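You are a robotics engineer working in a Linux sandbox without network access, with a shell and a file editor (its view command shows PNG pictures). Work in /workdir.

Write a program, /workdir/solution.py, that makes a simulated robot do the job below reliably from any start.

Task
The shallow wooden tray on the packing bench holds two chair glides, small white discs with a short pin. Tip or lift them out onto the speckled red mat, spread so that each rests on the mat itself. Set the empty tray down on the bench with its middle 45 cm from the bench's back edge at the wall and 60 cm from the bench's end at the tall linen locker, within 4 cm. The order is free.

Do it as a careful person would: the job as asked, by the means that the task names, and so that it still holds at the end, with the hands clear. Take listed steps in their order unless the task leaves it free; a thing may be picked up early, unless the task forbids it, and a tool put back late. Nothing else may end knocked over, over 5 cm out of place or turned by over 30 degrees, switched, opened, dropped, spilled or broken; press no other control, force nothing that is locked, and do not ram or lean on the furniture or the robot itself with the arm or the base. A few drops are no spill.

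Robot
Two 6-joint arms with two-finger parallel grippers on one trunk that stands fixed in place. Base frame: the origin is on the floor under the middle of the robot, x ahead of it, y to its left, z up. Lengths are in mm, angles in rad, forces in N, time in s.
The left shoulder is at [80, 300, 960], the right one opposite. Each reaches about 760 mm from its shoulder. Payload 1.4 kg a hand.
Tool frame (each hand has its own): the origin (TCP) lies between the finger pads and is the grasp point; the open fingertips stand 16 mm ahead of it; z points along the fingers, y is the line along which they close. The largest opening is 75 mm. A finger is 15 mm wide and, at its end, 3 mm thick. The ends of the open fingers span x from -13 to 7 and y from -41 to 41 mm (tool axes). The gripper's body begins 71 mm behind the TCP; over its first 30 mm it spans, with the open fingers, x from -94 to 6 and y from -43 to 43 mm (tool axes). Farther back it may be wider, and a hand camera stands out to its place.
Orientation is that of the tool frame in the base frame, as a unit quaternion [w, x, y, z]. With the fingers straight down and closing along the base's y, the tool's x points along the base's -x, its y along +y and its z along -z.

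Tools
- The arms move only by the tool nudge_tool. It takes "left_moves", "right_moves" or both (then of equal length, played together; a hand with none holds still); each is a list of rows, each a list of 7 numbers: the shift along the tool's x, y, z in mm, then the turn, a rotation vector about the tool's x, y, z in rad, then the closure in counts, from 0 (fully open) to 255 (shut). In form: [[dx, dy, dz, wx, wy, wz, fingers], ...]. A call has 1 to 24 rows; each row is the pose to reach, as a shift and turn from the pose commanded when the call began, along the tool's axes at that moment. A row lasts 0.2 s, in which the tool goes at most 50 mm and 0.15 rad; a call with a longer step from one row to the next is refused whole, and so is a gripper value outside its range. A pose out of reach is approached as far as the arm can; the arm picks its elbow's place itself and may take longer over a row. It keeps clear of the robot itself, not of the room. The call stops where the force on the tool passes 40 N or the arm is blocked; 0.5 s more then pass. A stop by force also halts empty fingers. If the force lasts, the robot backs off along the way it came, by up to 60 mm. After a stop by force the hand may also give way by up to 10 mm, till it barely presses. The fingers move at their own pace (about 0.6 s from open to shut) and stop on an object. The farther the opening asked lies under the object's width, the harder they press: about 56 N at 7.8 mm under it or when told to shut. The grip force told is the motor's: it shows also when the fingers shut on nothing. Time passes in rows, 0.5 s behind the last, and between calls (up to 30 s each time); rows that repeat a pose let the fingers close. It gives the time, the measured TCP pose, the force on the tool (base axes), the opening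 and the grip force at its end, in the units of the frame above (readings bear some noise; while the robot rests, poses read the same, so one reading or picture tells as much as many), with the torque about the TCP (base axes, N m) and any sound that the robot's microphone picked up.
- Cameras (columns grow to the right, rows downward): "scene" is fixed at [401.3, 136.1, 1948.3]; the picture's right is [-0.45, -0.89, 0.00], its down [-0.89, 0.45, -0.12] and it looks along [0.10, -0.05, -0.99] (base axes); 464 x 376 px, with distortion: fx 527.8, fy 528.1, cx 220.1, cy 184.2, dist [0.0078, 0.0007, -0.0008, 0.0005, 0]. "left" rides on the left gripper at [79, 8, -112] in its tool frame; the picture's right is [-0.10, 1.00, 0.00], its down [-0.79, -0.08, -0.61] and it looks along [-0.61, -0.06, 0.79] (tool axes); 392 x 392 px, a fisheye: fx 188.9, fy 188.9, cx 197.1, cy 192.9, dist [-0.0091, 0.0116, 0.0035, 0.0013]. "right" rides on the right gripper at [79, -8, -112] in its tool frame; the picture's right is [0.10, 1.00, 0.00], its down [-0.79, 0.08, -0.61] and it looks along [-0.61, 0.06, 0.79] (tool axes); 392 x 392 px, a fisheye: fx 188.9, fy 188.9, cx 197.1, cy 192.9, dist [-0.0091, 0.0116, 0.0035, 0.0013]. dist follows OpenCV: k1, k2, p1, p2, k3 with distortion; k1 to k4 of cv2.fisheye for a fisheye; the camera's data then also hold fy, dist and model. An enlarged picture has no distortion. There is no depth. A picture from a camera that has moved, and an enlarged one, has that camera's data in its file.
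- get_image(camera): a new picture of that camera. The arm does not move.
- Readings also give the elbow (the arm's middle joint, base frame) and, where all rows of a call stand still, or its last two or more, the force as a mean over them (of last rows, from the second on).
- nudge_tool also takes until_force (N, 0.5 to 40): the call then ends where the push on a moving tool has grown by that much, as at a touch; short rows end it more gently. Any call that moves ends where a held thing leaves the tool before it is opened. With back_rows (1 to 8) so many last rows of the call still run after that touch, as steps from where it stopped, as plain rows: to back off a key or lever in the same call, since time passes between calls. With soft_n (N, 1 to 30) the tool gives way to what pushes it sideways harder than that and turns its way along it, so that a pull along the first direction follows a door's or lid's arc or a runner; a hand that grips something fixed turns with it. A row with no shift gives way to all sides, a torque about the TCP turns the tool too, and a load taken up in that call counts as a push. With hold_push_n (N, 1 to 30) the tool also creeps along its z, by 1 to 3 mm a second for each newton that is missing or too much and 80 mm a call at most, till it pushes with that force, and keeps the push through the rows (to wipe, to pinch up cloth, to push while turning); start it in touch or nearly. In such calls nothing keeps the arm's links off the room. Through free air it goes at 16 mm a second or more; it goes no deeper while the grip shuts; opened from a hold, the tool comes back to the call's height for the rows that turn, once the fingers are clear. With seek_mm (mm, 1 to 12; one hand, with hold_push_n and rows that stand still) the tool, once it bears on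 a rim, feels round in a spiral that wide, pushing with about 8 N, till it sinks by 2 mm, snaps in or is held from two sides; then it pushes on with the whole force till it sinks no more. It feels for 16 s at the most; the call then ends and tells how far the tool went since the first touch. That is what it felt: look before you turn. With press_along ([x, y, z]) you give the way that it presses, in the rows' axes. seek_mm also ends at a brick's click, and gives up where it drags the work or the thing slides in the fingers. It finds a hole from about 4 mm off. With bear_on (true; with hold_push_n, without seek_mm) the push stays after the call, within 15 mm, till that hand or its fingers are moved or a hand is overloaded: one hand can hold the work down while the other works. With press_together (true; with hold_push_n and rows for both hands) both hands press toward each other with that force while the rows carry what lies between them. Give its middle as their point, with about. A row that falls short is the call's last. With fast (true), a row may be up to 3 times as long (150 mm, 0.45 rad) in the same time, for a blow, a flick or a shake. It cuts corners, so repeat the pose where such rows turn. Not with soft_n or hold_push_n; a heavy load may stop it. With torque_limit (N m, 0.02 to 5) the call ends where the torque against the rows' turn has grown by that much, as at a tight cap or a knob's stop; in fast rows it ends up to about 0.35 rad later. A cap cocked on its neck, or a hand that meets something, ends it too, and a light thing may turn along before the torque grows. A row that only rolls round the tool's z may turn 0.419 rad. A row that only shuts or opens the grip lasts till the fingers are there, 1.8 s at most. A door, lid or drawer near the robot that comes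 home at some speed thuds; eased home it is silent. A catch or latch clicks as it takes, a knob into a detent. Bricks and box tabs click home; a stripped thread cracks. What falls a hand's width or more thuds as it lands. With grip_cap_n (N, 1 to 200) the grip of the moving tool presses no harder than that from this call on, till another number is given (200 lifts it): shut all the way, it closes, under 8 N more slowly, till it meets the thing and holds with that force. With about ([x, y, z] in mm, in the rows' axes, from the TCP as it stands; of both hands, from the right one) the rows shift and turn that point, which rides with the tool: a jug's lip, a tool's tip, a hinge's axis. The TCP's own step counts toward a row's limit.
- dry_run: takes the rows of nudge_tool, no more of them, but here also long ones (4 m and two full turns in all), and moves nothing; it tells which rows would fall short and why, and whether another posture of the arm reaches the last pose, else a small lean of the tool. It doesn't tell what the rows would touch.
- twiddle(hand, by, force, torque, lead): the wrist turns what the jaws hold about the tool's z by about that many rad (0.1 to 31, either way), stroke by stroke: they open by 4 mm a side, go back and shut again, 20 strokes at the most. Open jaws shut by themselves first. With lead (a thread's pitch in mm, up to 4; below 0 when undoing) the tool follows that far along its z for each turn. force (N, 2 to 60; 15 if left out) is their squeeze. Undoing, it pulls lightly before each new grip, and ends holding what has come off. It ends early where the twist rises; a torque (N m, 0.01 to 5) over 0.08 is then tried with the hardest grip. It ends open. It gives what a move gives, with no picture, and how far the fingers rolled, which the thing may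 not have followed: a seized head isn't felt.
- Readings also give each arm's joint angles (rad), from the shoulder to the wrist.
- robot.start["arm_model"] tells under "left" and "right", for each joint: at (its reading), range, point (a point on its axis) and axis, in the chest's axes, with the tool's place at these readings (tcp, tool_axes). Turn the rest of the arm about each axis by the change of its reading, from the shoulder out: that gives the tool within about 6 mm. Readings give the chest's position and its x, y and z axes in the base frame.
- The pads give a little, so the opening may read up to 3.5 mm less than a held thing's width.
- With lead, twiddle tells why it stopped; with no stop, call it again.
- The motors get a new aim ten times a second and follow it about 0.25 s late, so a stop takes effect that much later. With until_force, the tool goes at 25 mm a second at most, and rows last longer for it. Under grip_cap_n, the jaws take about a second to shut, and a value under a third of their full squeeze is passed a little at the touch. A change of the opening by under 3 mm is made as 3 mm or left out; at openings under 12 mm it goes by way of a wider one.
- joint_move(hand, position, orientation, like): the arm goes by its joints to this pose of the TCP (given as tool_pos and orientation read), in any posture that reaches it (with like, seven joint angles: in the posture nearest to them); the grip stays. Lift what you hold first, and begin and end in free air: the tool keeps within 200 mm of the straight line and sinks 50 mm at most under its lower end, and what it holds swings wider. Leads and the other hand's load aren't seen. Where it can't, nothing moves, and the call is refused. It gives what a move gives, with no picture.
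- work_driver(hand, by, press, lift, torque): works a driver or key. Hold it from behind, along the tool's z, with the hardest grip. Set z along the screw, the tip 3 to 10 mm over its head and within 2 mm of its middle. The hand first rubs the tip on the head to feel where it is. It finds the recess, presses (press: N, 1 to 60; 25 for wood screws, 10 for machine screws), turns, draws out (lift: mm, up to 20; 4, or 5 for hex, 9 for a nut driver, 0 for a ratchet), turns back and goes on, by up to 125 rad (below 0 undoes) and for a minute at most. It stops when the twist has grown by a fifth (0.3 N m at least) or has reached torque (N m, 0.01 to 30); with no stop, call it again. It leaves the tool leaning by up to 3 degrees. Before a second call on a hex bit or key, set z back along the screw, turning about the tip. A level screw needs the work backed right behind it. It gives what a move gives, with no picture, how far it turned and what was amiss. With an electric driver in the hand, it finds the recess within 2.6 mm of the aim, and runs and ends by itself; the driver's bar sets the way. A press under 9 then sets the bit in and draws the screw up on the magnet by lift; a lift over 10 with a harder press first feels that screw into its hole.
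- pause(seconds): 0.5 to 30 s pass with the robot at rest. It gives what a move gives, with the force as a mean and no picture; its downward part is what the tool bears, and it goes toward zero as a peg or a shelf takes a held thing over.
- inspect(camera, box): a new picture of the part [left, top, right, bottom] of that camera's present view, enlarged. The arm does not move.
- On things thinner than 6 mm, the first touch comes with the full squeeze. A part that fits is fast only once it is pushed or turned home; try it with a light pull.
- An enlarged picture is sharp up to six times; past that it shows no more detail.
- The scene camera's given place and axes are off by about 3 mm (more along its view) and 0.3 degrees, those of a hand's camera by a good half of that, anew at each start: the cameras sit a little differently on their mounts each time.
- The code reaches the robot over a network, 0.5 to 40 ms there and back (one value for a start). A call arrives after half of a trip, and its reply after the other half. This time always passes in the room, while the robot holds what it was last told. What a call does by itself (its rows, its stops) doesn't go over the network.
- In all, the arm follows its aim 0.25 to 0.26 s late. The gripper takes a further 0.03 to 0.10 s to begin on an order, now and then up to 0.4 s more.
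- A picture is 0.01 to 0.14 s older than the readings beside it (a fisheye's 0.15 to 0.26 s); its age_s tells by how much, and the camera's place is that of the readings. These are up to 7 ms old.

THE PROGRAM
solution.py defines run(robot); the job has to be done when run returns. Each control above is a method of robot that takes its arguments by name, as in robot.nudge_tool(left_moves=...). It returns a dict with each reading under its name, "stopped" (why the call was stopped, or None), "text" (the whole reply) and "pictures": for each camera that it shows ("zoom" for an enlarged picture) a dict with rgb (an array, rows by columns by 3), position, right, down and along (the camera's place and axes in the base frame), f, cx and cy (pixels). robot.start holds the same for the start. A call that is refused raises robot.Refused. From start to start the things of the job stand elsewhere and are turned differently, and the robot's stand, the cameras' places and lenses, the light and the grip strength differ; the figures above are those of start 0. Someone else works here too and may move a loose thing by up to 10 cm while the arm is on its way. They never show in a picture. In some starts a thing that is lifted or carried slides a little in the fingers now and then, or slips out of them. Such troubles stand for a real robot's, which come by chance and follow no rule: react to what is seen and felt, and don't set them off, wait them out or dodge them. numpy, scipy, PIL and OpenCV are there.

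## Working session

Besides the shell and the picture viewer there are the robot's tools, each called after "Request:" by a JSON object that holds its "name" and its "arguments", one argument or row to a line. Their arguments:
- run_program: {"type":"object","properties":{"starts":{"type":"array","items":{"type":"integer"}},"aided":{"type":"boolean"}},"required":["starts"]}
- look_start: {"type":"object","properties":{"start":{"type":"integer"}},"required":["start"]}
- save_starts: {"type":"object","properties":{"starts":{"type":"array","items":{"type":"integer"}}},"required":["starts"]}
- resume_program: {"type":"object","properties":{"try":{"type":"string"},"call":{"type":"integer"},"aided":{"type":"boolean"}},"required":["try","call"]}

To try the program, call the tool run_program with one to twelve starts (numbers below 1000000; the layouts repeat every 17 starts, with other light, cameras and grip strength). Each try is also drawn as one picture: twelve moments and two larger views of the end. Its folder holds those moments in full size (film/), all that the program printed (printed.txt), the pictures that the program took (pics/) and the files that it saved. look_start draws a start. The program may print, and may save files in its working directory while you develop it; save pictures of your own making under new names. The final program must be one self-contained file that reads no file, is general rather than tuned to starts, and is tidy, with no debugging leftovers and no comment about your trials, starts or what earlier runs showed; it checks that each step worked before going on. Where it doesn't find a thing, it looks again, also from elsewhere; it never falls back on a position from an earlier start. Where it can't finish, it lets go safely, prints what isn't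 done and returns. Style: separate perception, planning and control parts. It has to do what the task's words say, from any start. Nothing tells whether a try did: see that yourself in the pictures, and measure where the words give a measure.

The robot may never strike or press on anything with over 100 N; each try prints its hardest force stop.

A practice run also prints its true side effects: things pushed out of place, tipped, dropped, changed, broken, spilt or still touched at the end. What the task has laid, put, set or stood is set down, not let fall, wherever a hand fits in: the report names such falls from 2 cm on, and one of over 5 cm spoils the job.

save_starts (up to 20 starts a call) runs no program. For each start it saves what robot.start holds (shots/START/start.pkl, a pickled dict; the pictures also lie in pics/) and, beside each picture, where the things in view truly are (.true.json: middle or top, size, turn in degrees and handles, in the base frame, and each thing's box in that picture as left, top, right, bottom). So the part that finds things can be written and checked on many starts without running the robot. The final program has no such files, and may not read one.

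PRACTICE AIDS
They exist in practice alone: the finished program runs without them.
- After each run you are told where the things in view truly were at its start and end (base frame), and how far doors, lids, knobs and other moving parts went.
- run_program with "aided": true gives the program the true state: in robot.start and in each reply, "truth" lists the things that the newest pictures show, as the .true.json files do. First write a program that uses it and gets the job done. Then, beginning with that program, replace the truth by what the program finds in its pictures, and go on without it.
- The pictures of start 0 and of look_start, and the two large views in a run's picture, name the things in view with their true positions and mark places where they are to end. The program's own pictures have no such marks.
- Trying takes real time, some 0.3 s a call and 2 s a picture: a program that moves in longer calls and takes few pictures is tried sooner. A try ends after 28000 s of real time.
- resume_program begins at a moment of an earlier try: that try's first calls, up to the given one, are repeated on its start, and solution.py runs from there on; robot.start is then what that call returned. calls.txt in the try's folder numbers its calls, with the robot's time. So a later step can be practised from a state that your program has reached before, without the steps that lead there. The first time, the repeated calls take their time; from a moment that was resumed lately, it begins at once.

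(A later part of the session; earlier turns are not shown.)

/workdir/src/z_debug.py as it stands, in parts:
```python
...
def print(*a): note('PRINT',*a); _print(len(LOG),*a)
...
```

View /workdir/runs/031_start3003/film.png

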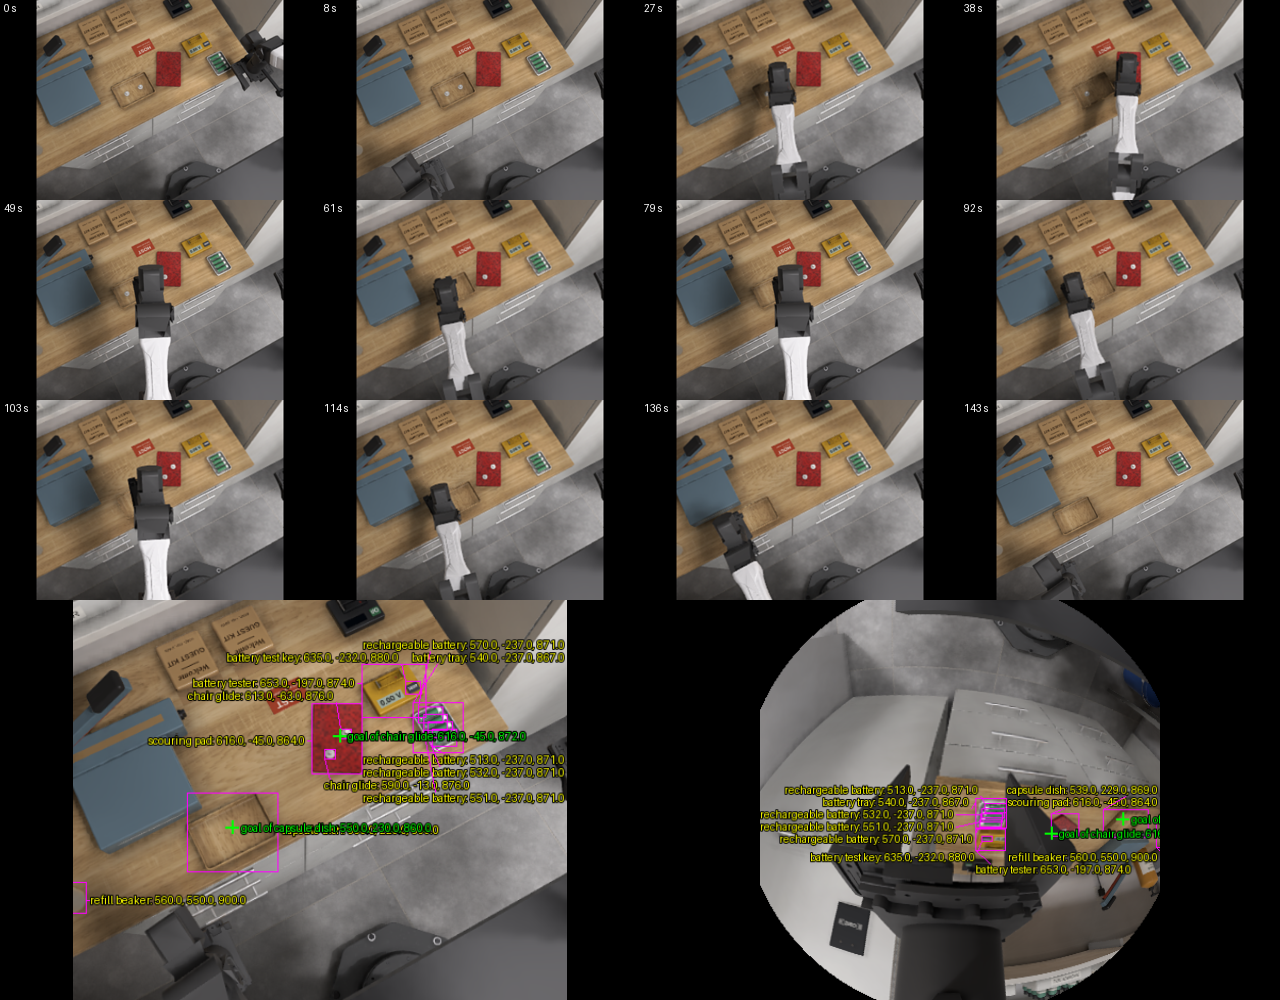

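Request:
{"name": "run_program", "arguments": {
  "starts": [3010,3011,3012,3013,3014,3015,3016,3017]
}}

```text
start 3010: the program ran to its end; ended at 110 s after 80 calls; force stops 0; side effects: none; picture: runs/032_start3010/film.png
truly, at the start (base frame, mm): chair glide middle [570.0, 150.0, 871.0], turned 90.0 degrees; scouring pad middle [577.0, -78.0, 865.0], turned 1.0 degrees; chair glide middle [570.0, 90.0, 871.0], turned 90.0 degrees; capsule dish middle [570.0, 120.0, 869.0], turned 90.0 degrees; packing bench top [570.0, 150.0, 860.0], turned -90.0 degrees; rechargeable battery middle [483.0, -240.0, 871.0], turned -90.0 degrees; rechargeable battery middle [502.0, -240.0, 871.0], turned -90.0 degrees; battery tray middle [510.0, -240.0, 867.0], turned -90.0 degrees; rechargeable battery middle [521.0, -240.0, 871.0], turned -90.0 degrees; rechargeable battery middle [540.0, -240.0, 871.0], turned -90.0 degrees; battery test key middle [605.0, -235.0, 880.0], slid to -0.0 (shut 0.0, open 2.0); battery tester middle [623.0, -200.0, 874.0], turned -90.0 degrees; soap drawer middle [655.0, -90.0, 727.0], slid to -0.0 (shut 0.0, open 330.0); linen locker door middle [568.0, -660.0, 955.0], turned to 0.0 degrees (shut 0.0, open 88.0); host's key card middle [720.0, 0.0, 861.0], turned 90.0 degrees; charge key middle [828.0, -202.0, 880.0], slid to -0.0 (shut 0.0, open 2.0)
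truly, at the end (base frame, mm): chair glide middle [590.0, -60.0, 876.0], turned 72.0 degrees; scouring pad middle [577.0, -78.0, 864.0], turned 1.0 degrees; chair glide middle [540.0, -64.0, 876.0], turned 75.0 degrees; capsule dish middle [552.0, 270.0, 869.0], turned 90.0 degrees; packing bench top [570.0, 150.0, 860.0], turned -90.0 degrees; rechargeable battery middle [483.0, -240.0, 871.0], turned -90.0 degrees; rechargeable battery middle [502.0, -240.0, 871.0], turned -90.0 degrees; battery tray middle [510.0, -240.0, 867.0], turned -90.0 degrees; rechargeable battery middle [521.0, -240.0, 871.0], turned -90.0 degrees; rechargeable battery middle [540.0, -240.0, 871.0], turned -90.0 degrees; battery test key middle [605.0, -235.0, 880.0], slid to -0.0 (shut 0.0, open 2.0); battery tester middle [623.0, -200.0, 874.0], turned -90.0 degrees; refill beaker middle [560.0, 600.0, 900.0], turned -90.0 degrees; linen locker door middle [568.0, -660.0, 955.0], turned to 0.0 degrees (shut 0.0, open 88.0)
truly, parts that move: battery test key slides from 0 (shut) to 2 (open) mm: -0 at the start, -0 to -0 on the way, -0 at the end; soap drawer slides from 0 (shut) to 330 (open) mm: -0 at the start, -0 to -0 on the way, -0 at the end; linen locker door turns from 0 (shut) to 88 (open) degrees: 0 at the start, 0 to 0 on the way, 0 at the end; charge key slides from 0 (shut) to 2 (open) mm: -0 at the start, -0 to -0 on the way, -0 at the end; seal time dial turns from 0 (shut) to 200 (open) degrees: 0 at the start, 0 to 0 on the way, 0 at the end; tablet drawer slides from 0 (shut) to 330 (open) mm: 0 at the start, 0 to 0 on the way, 0 at the end; sealer arm turns from -32 (shut) to 0 (open) degrees: -32 at the start, -32 to -32 on the way, -32 at the end
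Done.

start 3011: the program ran to its end; ended at 148 s after 101 calls; force stops 0; side effects: none; picture: runs/032_start3011/film.png
truly, at the start (base frame, mm): chair glide middle [600.0, 107.0, 871.0], turned 90.0 degrees; scouring pad middle [533.0, -120.0, 864.0], turned 107.0 degrees; chair glide middle [600.0, 47.0, 871.0], turned 90.0 degrees; capsule dish middle [600.0, 77.0, 869.0], turned 90.0 degrees; packing bench top [570.0, 150.0, 860.0], turned -90.0 degrees; rechargeable battery middle [513.0, -283.0, 871.0], turned -90.0 degrees; rechargeable battery middle [532.0, -283.0, 871.0], turned -90.0 degrees; battery tray middle [540.0, -283.0, 867.0], turned -90.0 degrees; rechargeable battery middle [551.0, -283.0, 871.0], turned -90.0 degrees; rechargeable battery middle [570.0, -283.0, 871.0], turned -90.0 degrees; battery test key middle [635.0, -278.0, 880.0], slid to -0.0 (shut 0.0, open 2.0); battery tester middle [653.0, -243.0, 874.0], turned -90.0 degrees; soap drawer middle [655.0, -90.0, 727.0], slid to -0.0 (shut 0.0, open 330.0); linen locker door middle [568.0, -660.0, 955.0], turned to 0.0 degrees (shut 0.0, open 88.0); host's key card middle [750.0, -43.0, 861.0], turned 90.0 degrees; charge key middle [828.0, -202.0, 880.0], slid to -0.0 (shut 0.0, open 2.0)
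truly, at the end (base frame, mm): chair glide middle [523.0, -133.0, 876.0], turned 64.0 degrees; scouring pad middle [533.0, -120.0, 864.0], turned 107.0 degrees; chair glide middle [510.0, -84.0, 876.0], turned 74.0 degrees; capsule dish middle [558.0, 272.0, 869.0], turned 90.0 degrees; packing bench top [570.0, 150.0, 860.0], turned -90.0 degrees; rechargeable battery middle [513.0, -283.0, 871.0], turned -90.0 degrees; rechargeable battery middle [532.0, -283.0, 871.0], turned -90.0 degrees; battery tray middle [540.0, -283.0, 867.0], turned -90.0 degrees; rechargeable battery middle [551.0, -283.0, 871.0], turned -90.0 degrees; rechargeable battery middle [570.0, -283.0, 871.0], turned -90.0 degrees; battery test key middle [635.0, -278.0, 880.0], slid to -0.0 (shut 0.0, open 2.0); battery tester middle [653.0, -243.0, 874.0], turned -90.0 degrees; refill beaker middle [560.0, 600.0, 900.0], turned -90.0 degrees; linen locker door middle [568.0, -660.0, 955.0], turned to 0.0 degrees (shut 0.0, open 88.0)
truly, parts that move: battery test key slides from 0 (shut) to 2 (open) mm: -0 at the start, -0 to -0 on the way, -0 at the end; soap drawer slides from 0 (shut) to 330 (open) mm: -0 at the start, -0 to -0 on the way, -0 at the end; linen locker door turns from 0 (shut) to 88 (open) degrees: 0 at the start, 0 to 0 on the way, 0 at the end; charge key slides from 0 (shut) to 2 (open) mm: -0 at the start, -0 to -0 on the way, -0 at the end; seal time dial turns from 0 (shut) to 200 (open) degrees: 0 at the start, 0 to 0 on the way, 0 at the end; tablet drawer slides from 0 (shut) to 330 (open) mm: 0 at the start, 0 to 0 on the way, 0 at the end; sealer arm turns from -32 (shut) to 0 (open) degrees: -32 at the start, -32 to -32 on the way, -32 at the end
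Trouble: the left arm was stopped: stopped in row 8 (left hand): the held thing left the tool; the commanded pose is now the measured one
Done.

start 3012: the program ran to its end; ended at 129 s after 89 calls; force stops 0; side effects: none; picture: runs/032_start3012/film.png
truly, at the start (base frame, mm): chair glide middle [565.0, 100.0, 871.0], turned 90.0 degrees; scouring pad middle [562.0, -110.0, 865.0], turned -18.0 degrees; chair glide middle [565.0, 40.0, 871.0], turned 90.0 degrees; capsule dish middle [565.0, 70.0, 869.0], turned 90.0 degrees; packing bench top [570.0, 100.0, 860.0], turned -90.0 degrees; rechargeable battery middle [478.0, -290.0, 871.0], turned -90.0 degrees; rechargeable battery middle [497.0, -290.0, 871.0], turned -90.0 degrees; battery tray middle [505.0, -290.0, 867.0], turned -90.0 degrees; rechargeable battery middle [516.0, -290.0, 871.0], turned -90.0 degrees; rechargeable battery middle [535.0, -290.0, 871.0], turned -90.0 degrees; battery test key middle [600.0, -285.0, 880.0], slid to -0.0 (shut 0.0, open 2.0); battery tester middle [618.0, -250.0, 874.0], turned -90.0 degrees; refill beaker middle [560.0, 550.0, 900.0], turned -90.0 degrees; tablet drawer middle [655.0, 320.0, 727.0], slid to 0.0 (shut 0.0, open 330.0); soap drawer middle [655.0, -140.0, 727.0], slid to -0.0 (shut 0.0, open 330.0); bag sealer middle [722.0, 370.0, 902.0], turned -90.0 degrees
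truly, at the end (base frame, mm): chair glide middle [569.0, -122.0, 876.0], turned 69.0 degrees; scouring pad middle [562.0, -110.0, 864.0], turned -18.0 degrees; chair glide middle [529.0, -91.0, 876.0], turned 78.0 degrees; capsule dish middle [538.0, 223.0, 869.0], turned 90.0 degrees; packing bench top [570.0, 100.0, 860.0], turned -90.0 degrees; rechargeable battery middle [478.0, -290.0, 871.0], turned -90.0 degrees; rechargeable battery middle [497.0, -290.0, 871.0], turned -90.0 degrees; battery tray middle [505.0, -290.0, 867.0], turned -90.0 degrees; rechargeable battery middle [516.0, -290.0, 871.0], turned -90.0 degrees; rechargeable battery middle [535.0, -290.0, 871.0], turned -90.0 degrees; battery test key middle [600.0, -285.0, 880.0], slid to -0.0 (shut 0.0, open 2.0); refill beaker middle [560.0, 550.0, 900.0], turned -90.0 degrees; battery tester middle [618.0, -250.0, 874.0], turned -90.0 degrees
truly, parts that move: battery test key slides from 0 (shut) to 2 (open) mm: -0 at the start, -0 to -0 on the way, -0 at the end; tablet drawer slides from 0 (shut) to 330 (open) mm: 0 at the start, 0 to 0 on the way, 0 at the end; soap drawer slides from 0 (shut) to 330 (open) mm: -0 at the start, -0 to -0 on the way, -0 at the end; charge key slides from 0 (shut) to 2 (open) mm: -0 at the start, -0 to -0 on the way, -0 at the end; sealer arm turns from -32 (shut) to 0 (open) degrees: -32 at the start, -32 to -32 on the way, -32 at the end; seal time dial turns from 0 (shut) to 200 (open) degrees: 0 at the start, 0 to 0 on the way, 0 at the end
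Done.

start 3013: the program ran to its end; ended at 125 s after 87 calls; force stops 0; side effects: none; picture: runs/032_start3013/film.png
truly, at the start (base frame, mm): chair glide middle [650.0, 59.0, 871.0], turned 90.0 degrees; scouring pad middle [613.0, -122.0, 865.0], turned -177.0 degrees; chair glide middle [650.0, -1.0, 871.0], turned 90.0 degrees; capsule dish middle [650.0, 29.0, 869.0], turned 90.0 degrees; packing bench top [620.0, 100.0, 860.0], turned -90.0 degrees; rechargeable battery middle [563.0, -331.0, 871.0], turned -90.0 degrees; rechargeable battery middle [582.0, -331.0, 871.0], turned -90.0 degrees; battery tray middle [590.0, -331.0, 867.0], turned -90.0 degrees; rechargeable battery middle [601.0, -331.0, 871.0], turned -90.0 degrees; rechargeable battery middle [620.0, -331.0, 871.0], turned -90.0 degrees; battery test key middle [685.0, -326.0, 880.0], slid to -0.0 (shut 0.0, open 2.0); battery tester middle [703.0, -291.0, 874.0], turned -90.0 degrees; refill beaker middle [610.0, 550.0, 900.0], turned -90.0 degrees; tablet drawer middle [705.0, 320.0, 727.0], slid to 0.0 (shut 0.0, open 330.0); soap drawer middle [705.0, -140.0, 727.0], slid to -0.0 (shut 0.0, open 330.0); bag sealer middle [772.0, 370.0, 902.0], turned -90.0 degrees
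truly, at the end (base frame, mm): chair glide middle [561.0, -147.0, 876.0], turned 69.0 degrees; scouring pad middle [613.0, -122.0, 864.0], turned -177.0 degrees; chair glide middle [571.0, -111.0, 876.0], turned 80.0 degrees; capsule dish middle [595.0, 221.0, 869.0], turned 91.0 degrees; packing bench top [620.0, 100.0, 860.0], turned -90.0 degrees; rechargeable battery middle [563.0, -331.0, 871.0], turned -90.0 degrees; rechargeable battery middle [582.0, -331.0, 871.0], turned -90.0 degrees; battery tray middle [590.0, -331.0, 867.0], turned -90.0 degrees; rechargeable battery middle [601.0, -331.0, 871.0], turned -90.0 degrees; rechargeable battery middle [620.0, -331.0, 871.0], turned -90.0 degrees; refill beaker middle [610.0, 550.0, 900.0], turned -90.0 degrees; battery test key middle [685.0, -326.0, 880.0], slid to -0.0 (shut 0.0, open 2.0); battery tester middle [703.0, -291.0, 874.0], turned -90.0 degrees
truly, parts that move: battery test key slides from 0 (shut) to 2 (open) mm: -0 at the start, -0 to -0 on the way, -0 at the end; tablet drawer slides from 0 (shut) to 330 (open) mm: 0 at the start, 0 to 0 on the way, 0 at the end; soap drawer slides from 0 (shut) to 330 (open) mm: -0 at the start, -0 to -0 on the way, -0 at the end; seal time dial turns from 0 (shut) to 200 (open) degrees: 0 at the start, 0 to 0 on the way, 0 at the end; sealer arm turns from -32 (shut) to 0 (open) degrees: -32 at the start, -32 to -32 on the way, -32 at the end; refill drawer slides from 0 (shut) to 330 (open) mm: 0 at the start, 0 to 0 on the way, 0 at the end
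Done.

start 3014: the program ran to its end; ended at 163 s after 119 calls; force stops 0; side effects: none; picture: runs/032_start3014/film.png
truly, at the start (base frame, mm): chair glide middle [600.0, 68.0, 871.0], turned 90.0 degrees; scouring pad middle [609.0, -158.0, 865.0], turned 179.0 degrees; chair glide middle [600.0, 8.0, 871.0], turned 90.0 degrees; capsule dish middle [600.0, 38.0, 869.0], turned 90.0 degrees; packing bench top [570.0, 100.0, 860.0], turned -90.0 degrees; rechargeable battery middle [513.0, -322.0, 871.0], turned -90.0 degrees; rechargeable battery middle [532.0, -322.0, 871.0], turned -90.0 degrees; battery tray middle [540.0, -322.0, 867.0], turned -90.0 degrees; rechargeable battery middle [551.0, -322.0, 871.0], turned -90.0 degrees; rechargeable battery middle [570.0, -322.0, 871.0], turned -90.0 degrees; battery test key middle [635.0, -317.0, 880.0], slid to -0.0 (shut 0.0, open 2.0); battery tester middle [653.0, -282.0, 874.0], turned -90.0 degrees; refill beaker middle [560.0, 550.0, 900.0], turned -90.0 degrees; tablet drawer middle [655.0, 320.0, 727.0], slid to 0.0 (shut 0.0, open 330.0); soap drawer middle [655.0, -140.0, 727.0], slid to -0.0 (shut 0.0, open 330.0); bag sealer middle [722.0, 370.0, 902.0], turned -90.0 degrees
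truly, at the end (base frame, mm): chair glide middle [606.0, -143.0, 876.0], turned 72.0 degrees; scouring pad middle [609.0, -158.0, 864.0], turned 179.0 degrees; chair glide middle [564.0, -172.0, 876.0], turned 77.0 degrees; capsule dish middle [545.0, 216.0, 869.0], turned 90.0 degrees; packing bench top [570.0, 100.0, 860.0], turned -90.0 degrees; rechargeable battery middle [513.0, -322.0, 871.0], turned -90.0 degrees; rechargeable battery middle [532.0, -322.0, 871.0], turned -90.0 degrees; battery tray middle [540.0, -322.0, 867.0], turned -90.0 degrees; rechargeable battery middle [551.0, -322.0, 871.0], turned -90.0 degrees; rechargeable battery middle [570.0, -322.0, 871.0], turned -90.0 degrees; refill beaker middle [560.0, 550.0, 900.0], turned -90.0 degrees; battery test key middle [635.0, -317.0, 880.0], slid to -0.0 (shut 0.0, open 2.0); battery tester middle [653.0, -282.0, 874.0], turned -90.0 degrees
truly, parts that move: battery test key slides from 0 (shut) to 2 (open) mm: -0 at the start, -0 to -0 on the way, -0 at the end; tablet drawer slides from 0 (shut) to 330 (open) mm: 0 at the start, 0 to 0 on the way, 0 at the end; soap drawer slides from 0 (shut) to 330 (open) mm: -0 at the start, -0 to -0 on the way, -0 at the end; charge key slides from 0 (shut) to 2 (open) mm: -0 at the start, -0 to -0 on the way, -0 at the end; seal time dial turns from 0 (shut) to 200 (open) degrees: 0 at the start, 0 to 0 on the way, 0 at the end; sealer arm turns from -32 (shut) to 0 (open) degrees: -32 at the start, -32 to -32 on the way, -32 at the end; tester contact spring slides from 0 (shut) to 4 (open) mm: -0 at the start, -0 to -0 on the way, -0 at the end
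Trouble: the glide is no longer under the fingers
Done.

start 3015: the program ran to its end; ended at 129 s after 96 calls; force stops 0; side effects: none; picture: runs/032_start3015/film.png
truly, at the start (base frame, mm): chair glide middle [650.0, 197.0, 871.0], turned 90.0 degrees; scouring pad middle [659.0, -6.0, 865.0], turned -179.0 degrees; chair glide middle [650.0, 137.0, 871.0], turned 90.0 degrees; capsule dish middle [650.0, 167.0, 869.0], turned 90.0 degrees; packing bench top [620.0, 150.0, 860.0], turned -90.0 degrees; rechargeable battery middle [563.0, -193.0, 871.0], turned -90.0 degrees; rechargeable battery middle [582.0, -193.0, 871.0], turned -90.0 degrees; battery tray middle [590.0, -193.0, 867.0], turned -90.0 degrees; rechargeable battery middle [601.0, -193.0, 871.0], turned -90.0 degrees; rechargeable battery middle [620.0, -193.0, 871.0], turned -90.0 degrees; battery test key middle [685.0, -188.0, 880.0], slid to -0.0 (shut 0.0, open 2.0); battery tester middle [703.0, -153.0, 874.0], turned -90.0 degrees; tester contact spring middle [722.0, -129.0, 884.0], slid to -0.0 (shut 0.0, open 4.0); soap drawer middle [705.0, -90.0, 727.0], slid to -0.0 (shut 0.0, open 330.0); linen locker door middle [618.0, -660.0, 955.0], turned to 0.0 degrees (shut 0.0, open 88.0)
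truly, at the end (base frame, mm): chair glide middle [660.0, 13.0, 876.0], turned 77.0 degrees; scouring pad middle [659.0, -6.0, 864.0], turned -179.0 degrees; chair glide middle [619.0, 7.0, 876.0], turned 77.0 degrees; capsule dish middle [593.0, 270.0, 869.0], turned 90.0 degrees; packing bench top [620.0, 150.0, 860.0], turned -90.0 degrees; rechargeable battery middle [563.0, -193.0, 871.0], turned -90.0 degrees; rechargeable battery middle [582.0, -193.0, 871.0], turned -90.0 degrees; battery tray middle [590.0, -193.0, 867.0], turned -90.0 degrees; rechargeable battery middle [601.0, -193.0, 871.0], turned -90.0 degrees; rechargeable battery middle [620.0, -193.0, 871.0], turned -90.0 degrees; refill beaker middle [610.0, 600.0, 900.0], turned -90.0 degrees
truly, parts that move: battery test key slides from 0 (shut) to 2 (open) mm: -0 at the start, -0 to -0 on the way, -0 at the end; tester contact spring slides from 0 (shut) to 4 (open) mm: -0 at the start, -0 to -0 on the way, -0 at the end; soap drawer slides from 0 (shut) to 330 (open) mm: -0 at the start, -0 to -0 on the way, -0 at the end; linen locker door turns from 0 (shut) to 88 (open) degrees: 0 at the start, 0 to 0 on the way, 0 at the end; seal time dial turns from 0 (shut) to 200 (open) degrees: 0 at the start, 0 to 0 on the way, 0 at the end; tablet drawer slides from 0 (shut) to 330 (open) mm: 0 at the start, 0 to 0 on the way, 0 at the end; sealer arm turns from -32 (shut) to 0 (open) degrees: -32 at the start, -32 to -32 on the way, -32 at the end
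Trouble: the glide is no longer under the fingers
Done.

start 3016: the program ran to its end; ended at 116 s after 80 calls; force stops 0; side effects: none; picture: runs/032_start3016/film.png
truly, at the start (base frame, mm): chair glide middle [621.0, 200.0, 871.0], turned 90.0 degrees; scouring pad middle [596.0, -12.0, 865.0], turned -5.0 degrees; chair glide middle [621.0, 140.0, 871.0], turned 90.0 degrees; capsule dish middle [621.0, 170.0, 869.0], turned 90.0 degrees; packing bench top [570.0, 200.0, 860.0], turned -90.0 degrees; rechargeable battery middle [534.0, -190.0, 871.0], turned -90.0 degrees; rechargeable battery middle [553.0, -190.0, 871.0], turned -90.0 degrees; battery tray middle [561.0, -190.0, 867.0], turned -90.0 degrees; rechargeable battery middle [572.0, -190.0, 871.0], turned -90.0 degrees; rechargeable battery middle [591.0, -190.0, 871.0], turned -90.0 degrees; battery test key middle [656.0, -185.0, 880.0], slid to -0.0 (shut 0.0, open 2.0); battery tester middle [674.0, -150.0, 874.0], turned -90.0 degrees; linen locker door middle [568.0, -610.0, 955.0], turned to 0.0 degrees (shut 0.0, open 88.0); soap drawer middle [655.0, -40.0, 727.0], slid to -0.0 (shut 0.0, open 330.0)
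truly, at the end (base frame, mm): chair glide middle [605.0, 0.0, 876.0], turned 72.0 degrees; scouring pad middle [596.0, -12.0, 864.0], turned -5.0 degrees; chair glide middle [557.0, 7.0, 876.0], turned 74.0 degrees; capsule dish middle [536.0, 329.0, 869.0], turned 90.0 degrees; packing bench top [570.0, 200.0, 860.0], turned -90.0 degrees; rechargeable battery middle [534.0, -190.0, 871.0], turned -90.0 degrees; rechargeable battery middle [553.0, -190.0, 871.0], turned -90.0 degrees; battery tray middle [561.0, -190.0, 867.0], turned -90.0 degrees; rechargeable battery middle [572.0, -190.0, 871.0], turned -90.0 degrees; rechargeable battery middle [591.0, -190.0, 871.0], turned -90.0 degrees; linen locker door middle [568.0, -610.0, 955.0], turned to 0.0 degrees (shut 0.0, open 88.0); battery test key middle [656.0, -185.0, 880.0], slid to -0.0 (shut 0.0, open 2.0); refill beaker middle [560.0, 650.0, 900.0], turned -90.0 degrees
truly, parts that move: battery test key slides from 0 (shut) to 2 (open) mm: -0 at the start, -0 to -0 on the way, -0 at the end; linen locker door turns from 0 (shut) to 88 (open) degrees: 0 at the start, 0 to 0 on the way, 0 at the end; soap drawer slides from 0 (shut) to 330 (open) mm: -0 at the start, -0 to -0 on the way, -0 at the end; charge key slides from 0 (shut) to 2 (open) mm: -0 at the start, -0 to -0 on the way, -0 at the end; seal time dial turns from 0 (shut) to 200 (open) degrees: 0 at the start, 0 to 0 on the way, 0 at the end; tablet drawer slides from 0 (shut) to 330 (open) mm: 0 at the start, 0 to 0 on the way, 0 at the end; sealer arm turns from -32 (shut) to 0 (open) degrees: -32 at the start, -32 to -32 on the way, -32 at the end; refill drawer slides from 0 (shut) to 330 (open) mm: 0 at the start, 0 to 0 on the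 way, 0 at the end
Done.

start 3017: the program ran to its end; ended at 143 s after 98 calls; force stops 0; side effects: none; picture: runs/032_start3017/film.png
truly, at the start (base frame, mm): chair glide middle [600.0, 68.0, 871.0], turned 90.0 degrees; scouring pad middle [562.0, -126.0, 865.0], turned 161.0 degrees; chair glide middle [600.0, 8.0, 871.0], turned 90.0 degrees; capsule dish middle [600.0, 38.0, 869.0], turned 90.0 degrees; packing bench top [570.0, 100.0, 860.0], turned -90.0 degrees; rechargeable battery middle [513.0, -322.0, 871.0], turned -90.0 degrees; rechargeable battery middle [532.0, -322.0, 871.0], turned -90.0 degrees; battery tray middle [540.0, -322.0, 867.0], turned -90.0 degrees; rechargeable battery middle [551.0, -322.0, 871.0], turned -90.0 degrees; rechargeable battery middle [570.0, -322.0, 871.0], turned -90.0 degrees; battery test key middle [635.0, -317.0, 880.0], slid to -0.0 (shut 0.0, open 2.0); battery tester middle [653.0, -282.0, 874.0], turned -90.0 degrees; refill beaker middle [560.0, 550.0, 900.0], turned -90.0 degrees; tablet drawer middle [655.0, 320.0, 727.0], slid to 0.0 (shut 0.0, open 330.0); soap drawer middle [655.0, -140.0, 727.0], slid to -0.0 (shut 0.0, open 330.0); bag sealer middle [722.0, 370.0, 902.0], turned -90.0 degrees
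truly, at the end (base frame, mm): chair glide middle [579.0, -143.0, 876.0], turned 73.0 degrees; scouring pad middle [562.0, -126.0, 864.0], turned 161.0 degrees; chair glide middle [527.0, -126.0, 876.0], turned 81.0 degrees; capsule dish middle [539.0, 221.0, 869.0], turned 90.0 degrees; packing bench top [570.0, 100.0, 860.0], turned -90.0 degrees; rechargeable battery middle [513.0, -322.0, 871.0], turned -90.0 degrees; rechargeable battery middle [532.0, -322.0, 871.0], turned -90.0 degrees; battery tray middle [540.0, -322.0, 867.0], turned -90.0 degrees; rechargeable battery middle [551.0, -322.0, 871.0], turned -90.0 degrees; rechargeable battery middle [570.0, -322.0, 871.0], turned -90.0 degrees; refill beaker middle [560.0, 550.0, 900.0], turned -90.0 degrees; battery test key middle [635.0, -317.0, 880.0], slid to -0.0 (shut 0.0, open 2.0); battery tester middle [653.0, -282.0, 874.0], turned -90.0 degrees
truly, parts that move: battery test key slides from 0 (shut) to 2 (open) mm: -0 at the start, -0 to -0 on the way, -0 at the end; tablet drawer slides from 0 (shut) to 330 (open) mm: 0 at the start, 0 to 0 on the way, 0 at the end; soap drawer slides from 0 (shut) to 330 (open) mm: -0 at the start, -0 to -0 on the way, -0 at the end; charge key slides from 0 (shut) to 2 (open) mm: -0 at the start, -0 to -0 on the way, -0 at the end; seal time dial turns from 0 (shut) to 200 (open) degrees: 0 at the start, 0 to 0 on the way, 0 at the end; sealer arm turns from -32 (shut) to 0 (open) degrees: -32 at the start, -32 to -32 on the way, -32 at the end; refill drawer slides from 0 (shut) to 330 (open) mm: 0 at the start, 0 to 0 on the way, 0 at the end
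Done.
```

```bash
cd /workdir; md5sum solution.py dev/final_v1.py; python - <<'E'
import numpy as np
# start: glide, glide, mat(x,y,yaw), tray, bench top   (true end positions reported by the runs)
R={3001:((560,-21),(528,21),(562,-7,-18),(556,271),(570,150)),3002:((656,-108),(620,-70),(662,-95,173),(603,266),(620,150)),
3003:((613,-63),(590,-13),(616,-45,-29),(539,229),(570,100)),3004:((678,38),(621,35),(661,21,-178),(588,276),(620,150)),
3005:((595,-18),(550,-18),(595,-28,5),(537,281),(570,150)),3006:((567,27),(538,68),(572,39,-22),(550,330),(570,200)),
3007:((613,52),(555,54),(595,40,176),(549,320),(570,200)),3008:((617,-149),(571,-149),(610,-134,-177),(543,223),(570,100)),
3009:((562,-112),(512,-101),(542,-118,172),(544,230),(570,100)),3010:((590,-60),(540,-64),(577,-78,1),(552,270),(570,150)),
3011:((523,-133),(510,-84),(533,-120,107),(558,272),(570,150)),3012:((569,-122),(529,-91),(562,-110,-18),(538,223),(570,100)),
3013:((561,-147),(571,-111),(613,-122,-177),(595,221),(620,100)),3014:((606,-143),(564,-172),(609,-158,179),(545,216),(570,100)),
3015:((660,13),(619,7),(659,-6,-179),(593,270),(620,150)),3016:((605,0),(557,7),(596,-12,-5),(536,329),(570,200)),
3017:((579,-143),(527,-126),(562,-126,161),(539,221),(570,100))}
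o=[]
for s,(a,b,m,t,B) in R.items():
    y=np.radians(m[2]); M=np.array([[np.cos(y),-np.sin(y)],[np.sin(y),np.cos(y)]])
    o.append((np.hypot(t[0]-B[0]+20,t[1]-B[1]-130),min(((75,50)-abs((np.array(g)-m[:2])@M)).min() for g in(a,b)),np.hypot(*np.subtract(a,b))))
o=np.array(o); print('tray error max %.0f; glide middle inside mat min %.0f; spacing min %.0f'%(o[:,0].max(),o[:,1].min(),o[:,2].min()))
E
grep -c Trouble runs/03[12]_*/printed.txt | grep -v ":0"
```

```text
f986a49f28ec1c0b4677b8258ac40cc4  solution.py
f986a49f28ec1c0b4677b8258ac40cc4  dev/final_v1.py
tray error max 15; glide middle inside mat min 22; spacing min 37
runs/031_start3001/printed.txt:1
runs/031_start3003/printed.txt:1
runs/031_start3009/printed.txt:1
runs/032_start3011/printed.txt:1
runs/032_start3014/printed.txt:1
runs/032_start3015/printed.txt:1
```

View /workdir/runs/032_start3011/film.png

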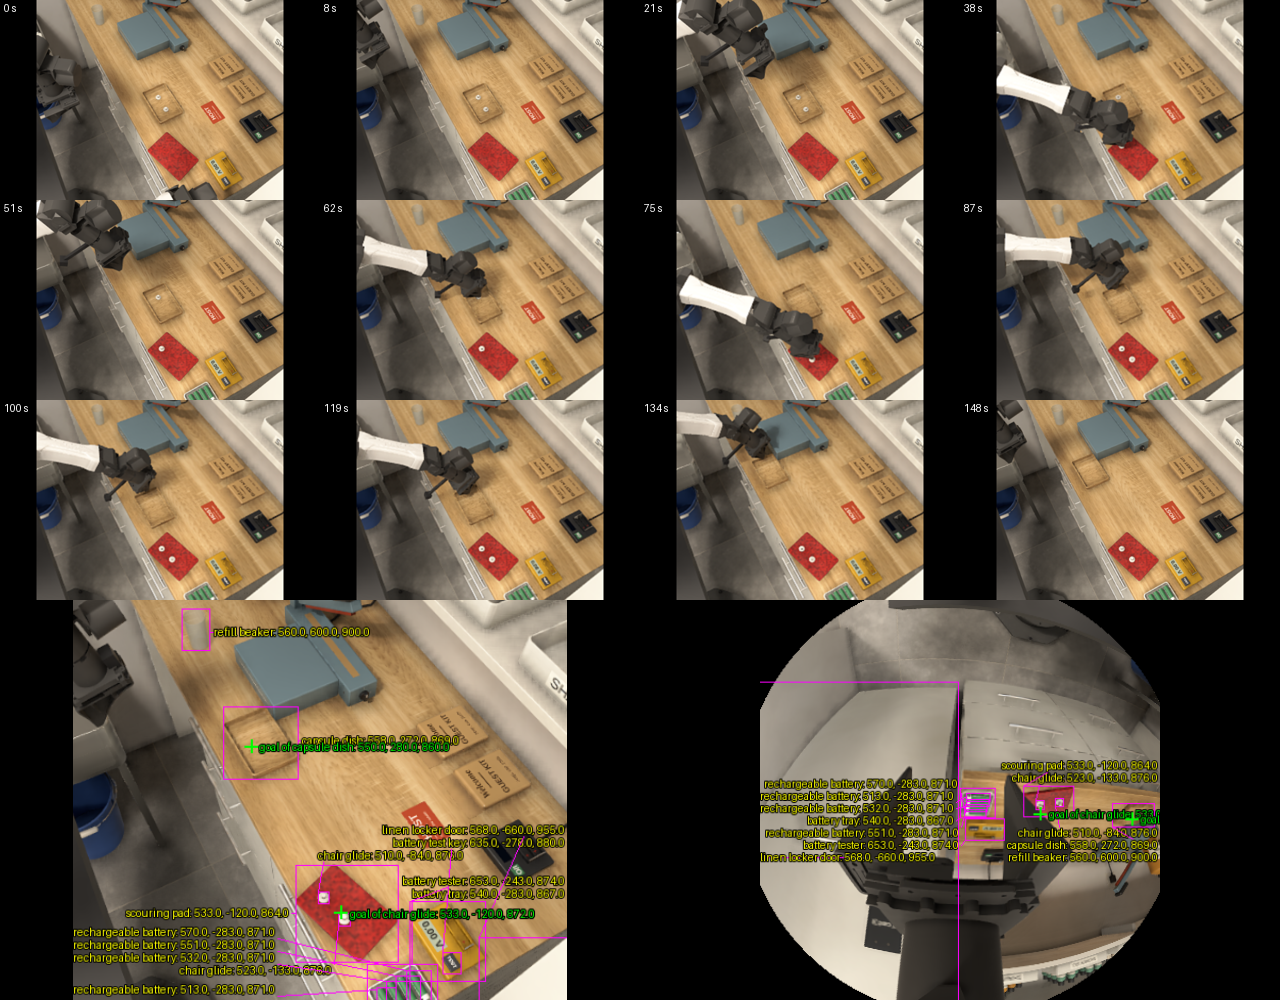

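```bash
cd /workdir && md5sum solution.py dev/final_v1.py && wc -l solution.py && python3 -c "import ast;ast.parse(open('solution.py').read());print('parses')" && grep -nE "open\(|truth|pickle|imwrite|np\.load|np\.save" solution.py; echo "grep rc $?"
```

```text
f986a49f28ec1c0b4677b8258ac40cc4  solution.py
f986a49f28ec1c0b4677b8258ac40cc4  dev/final_v1.py
1443 solution.py
parses
grep rc 1
```

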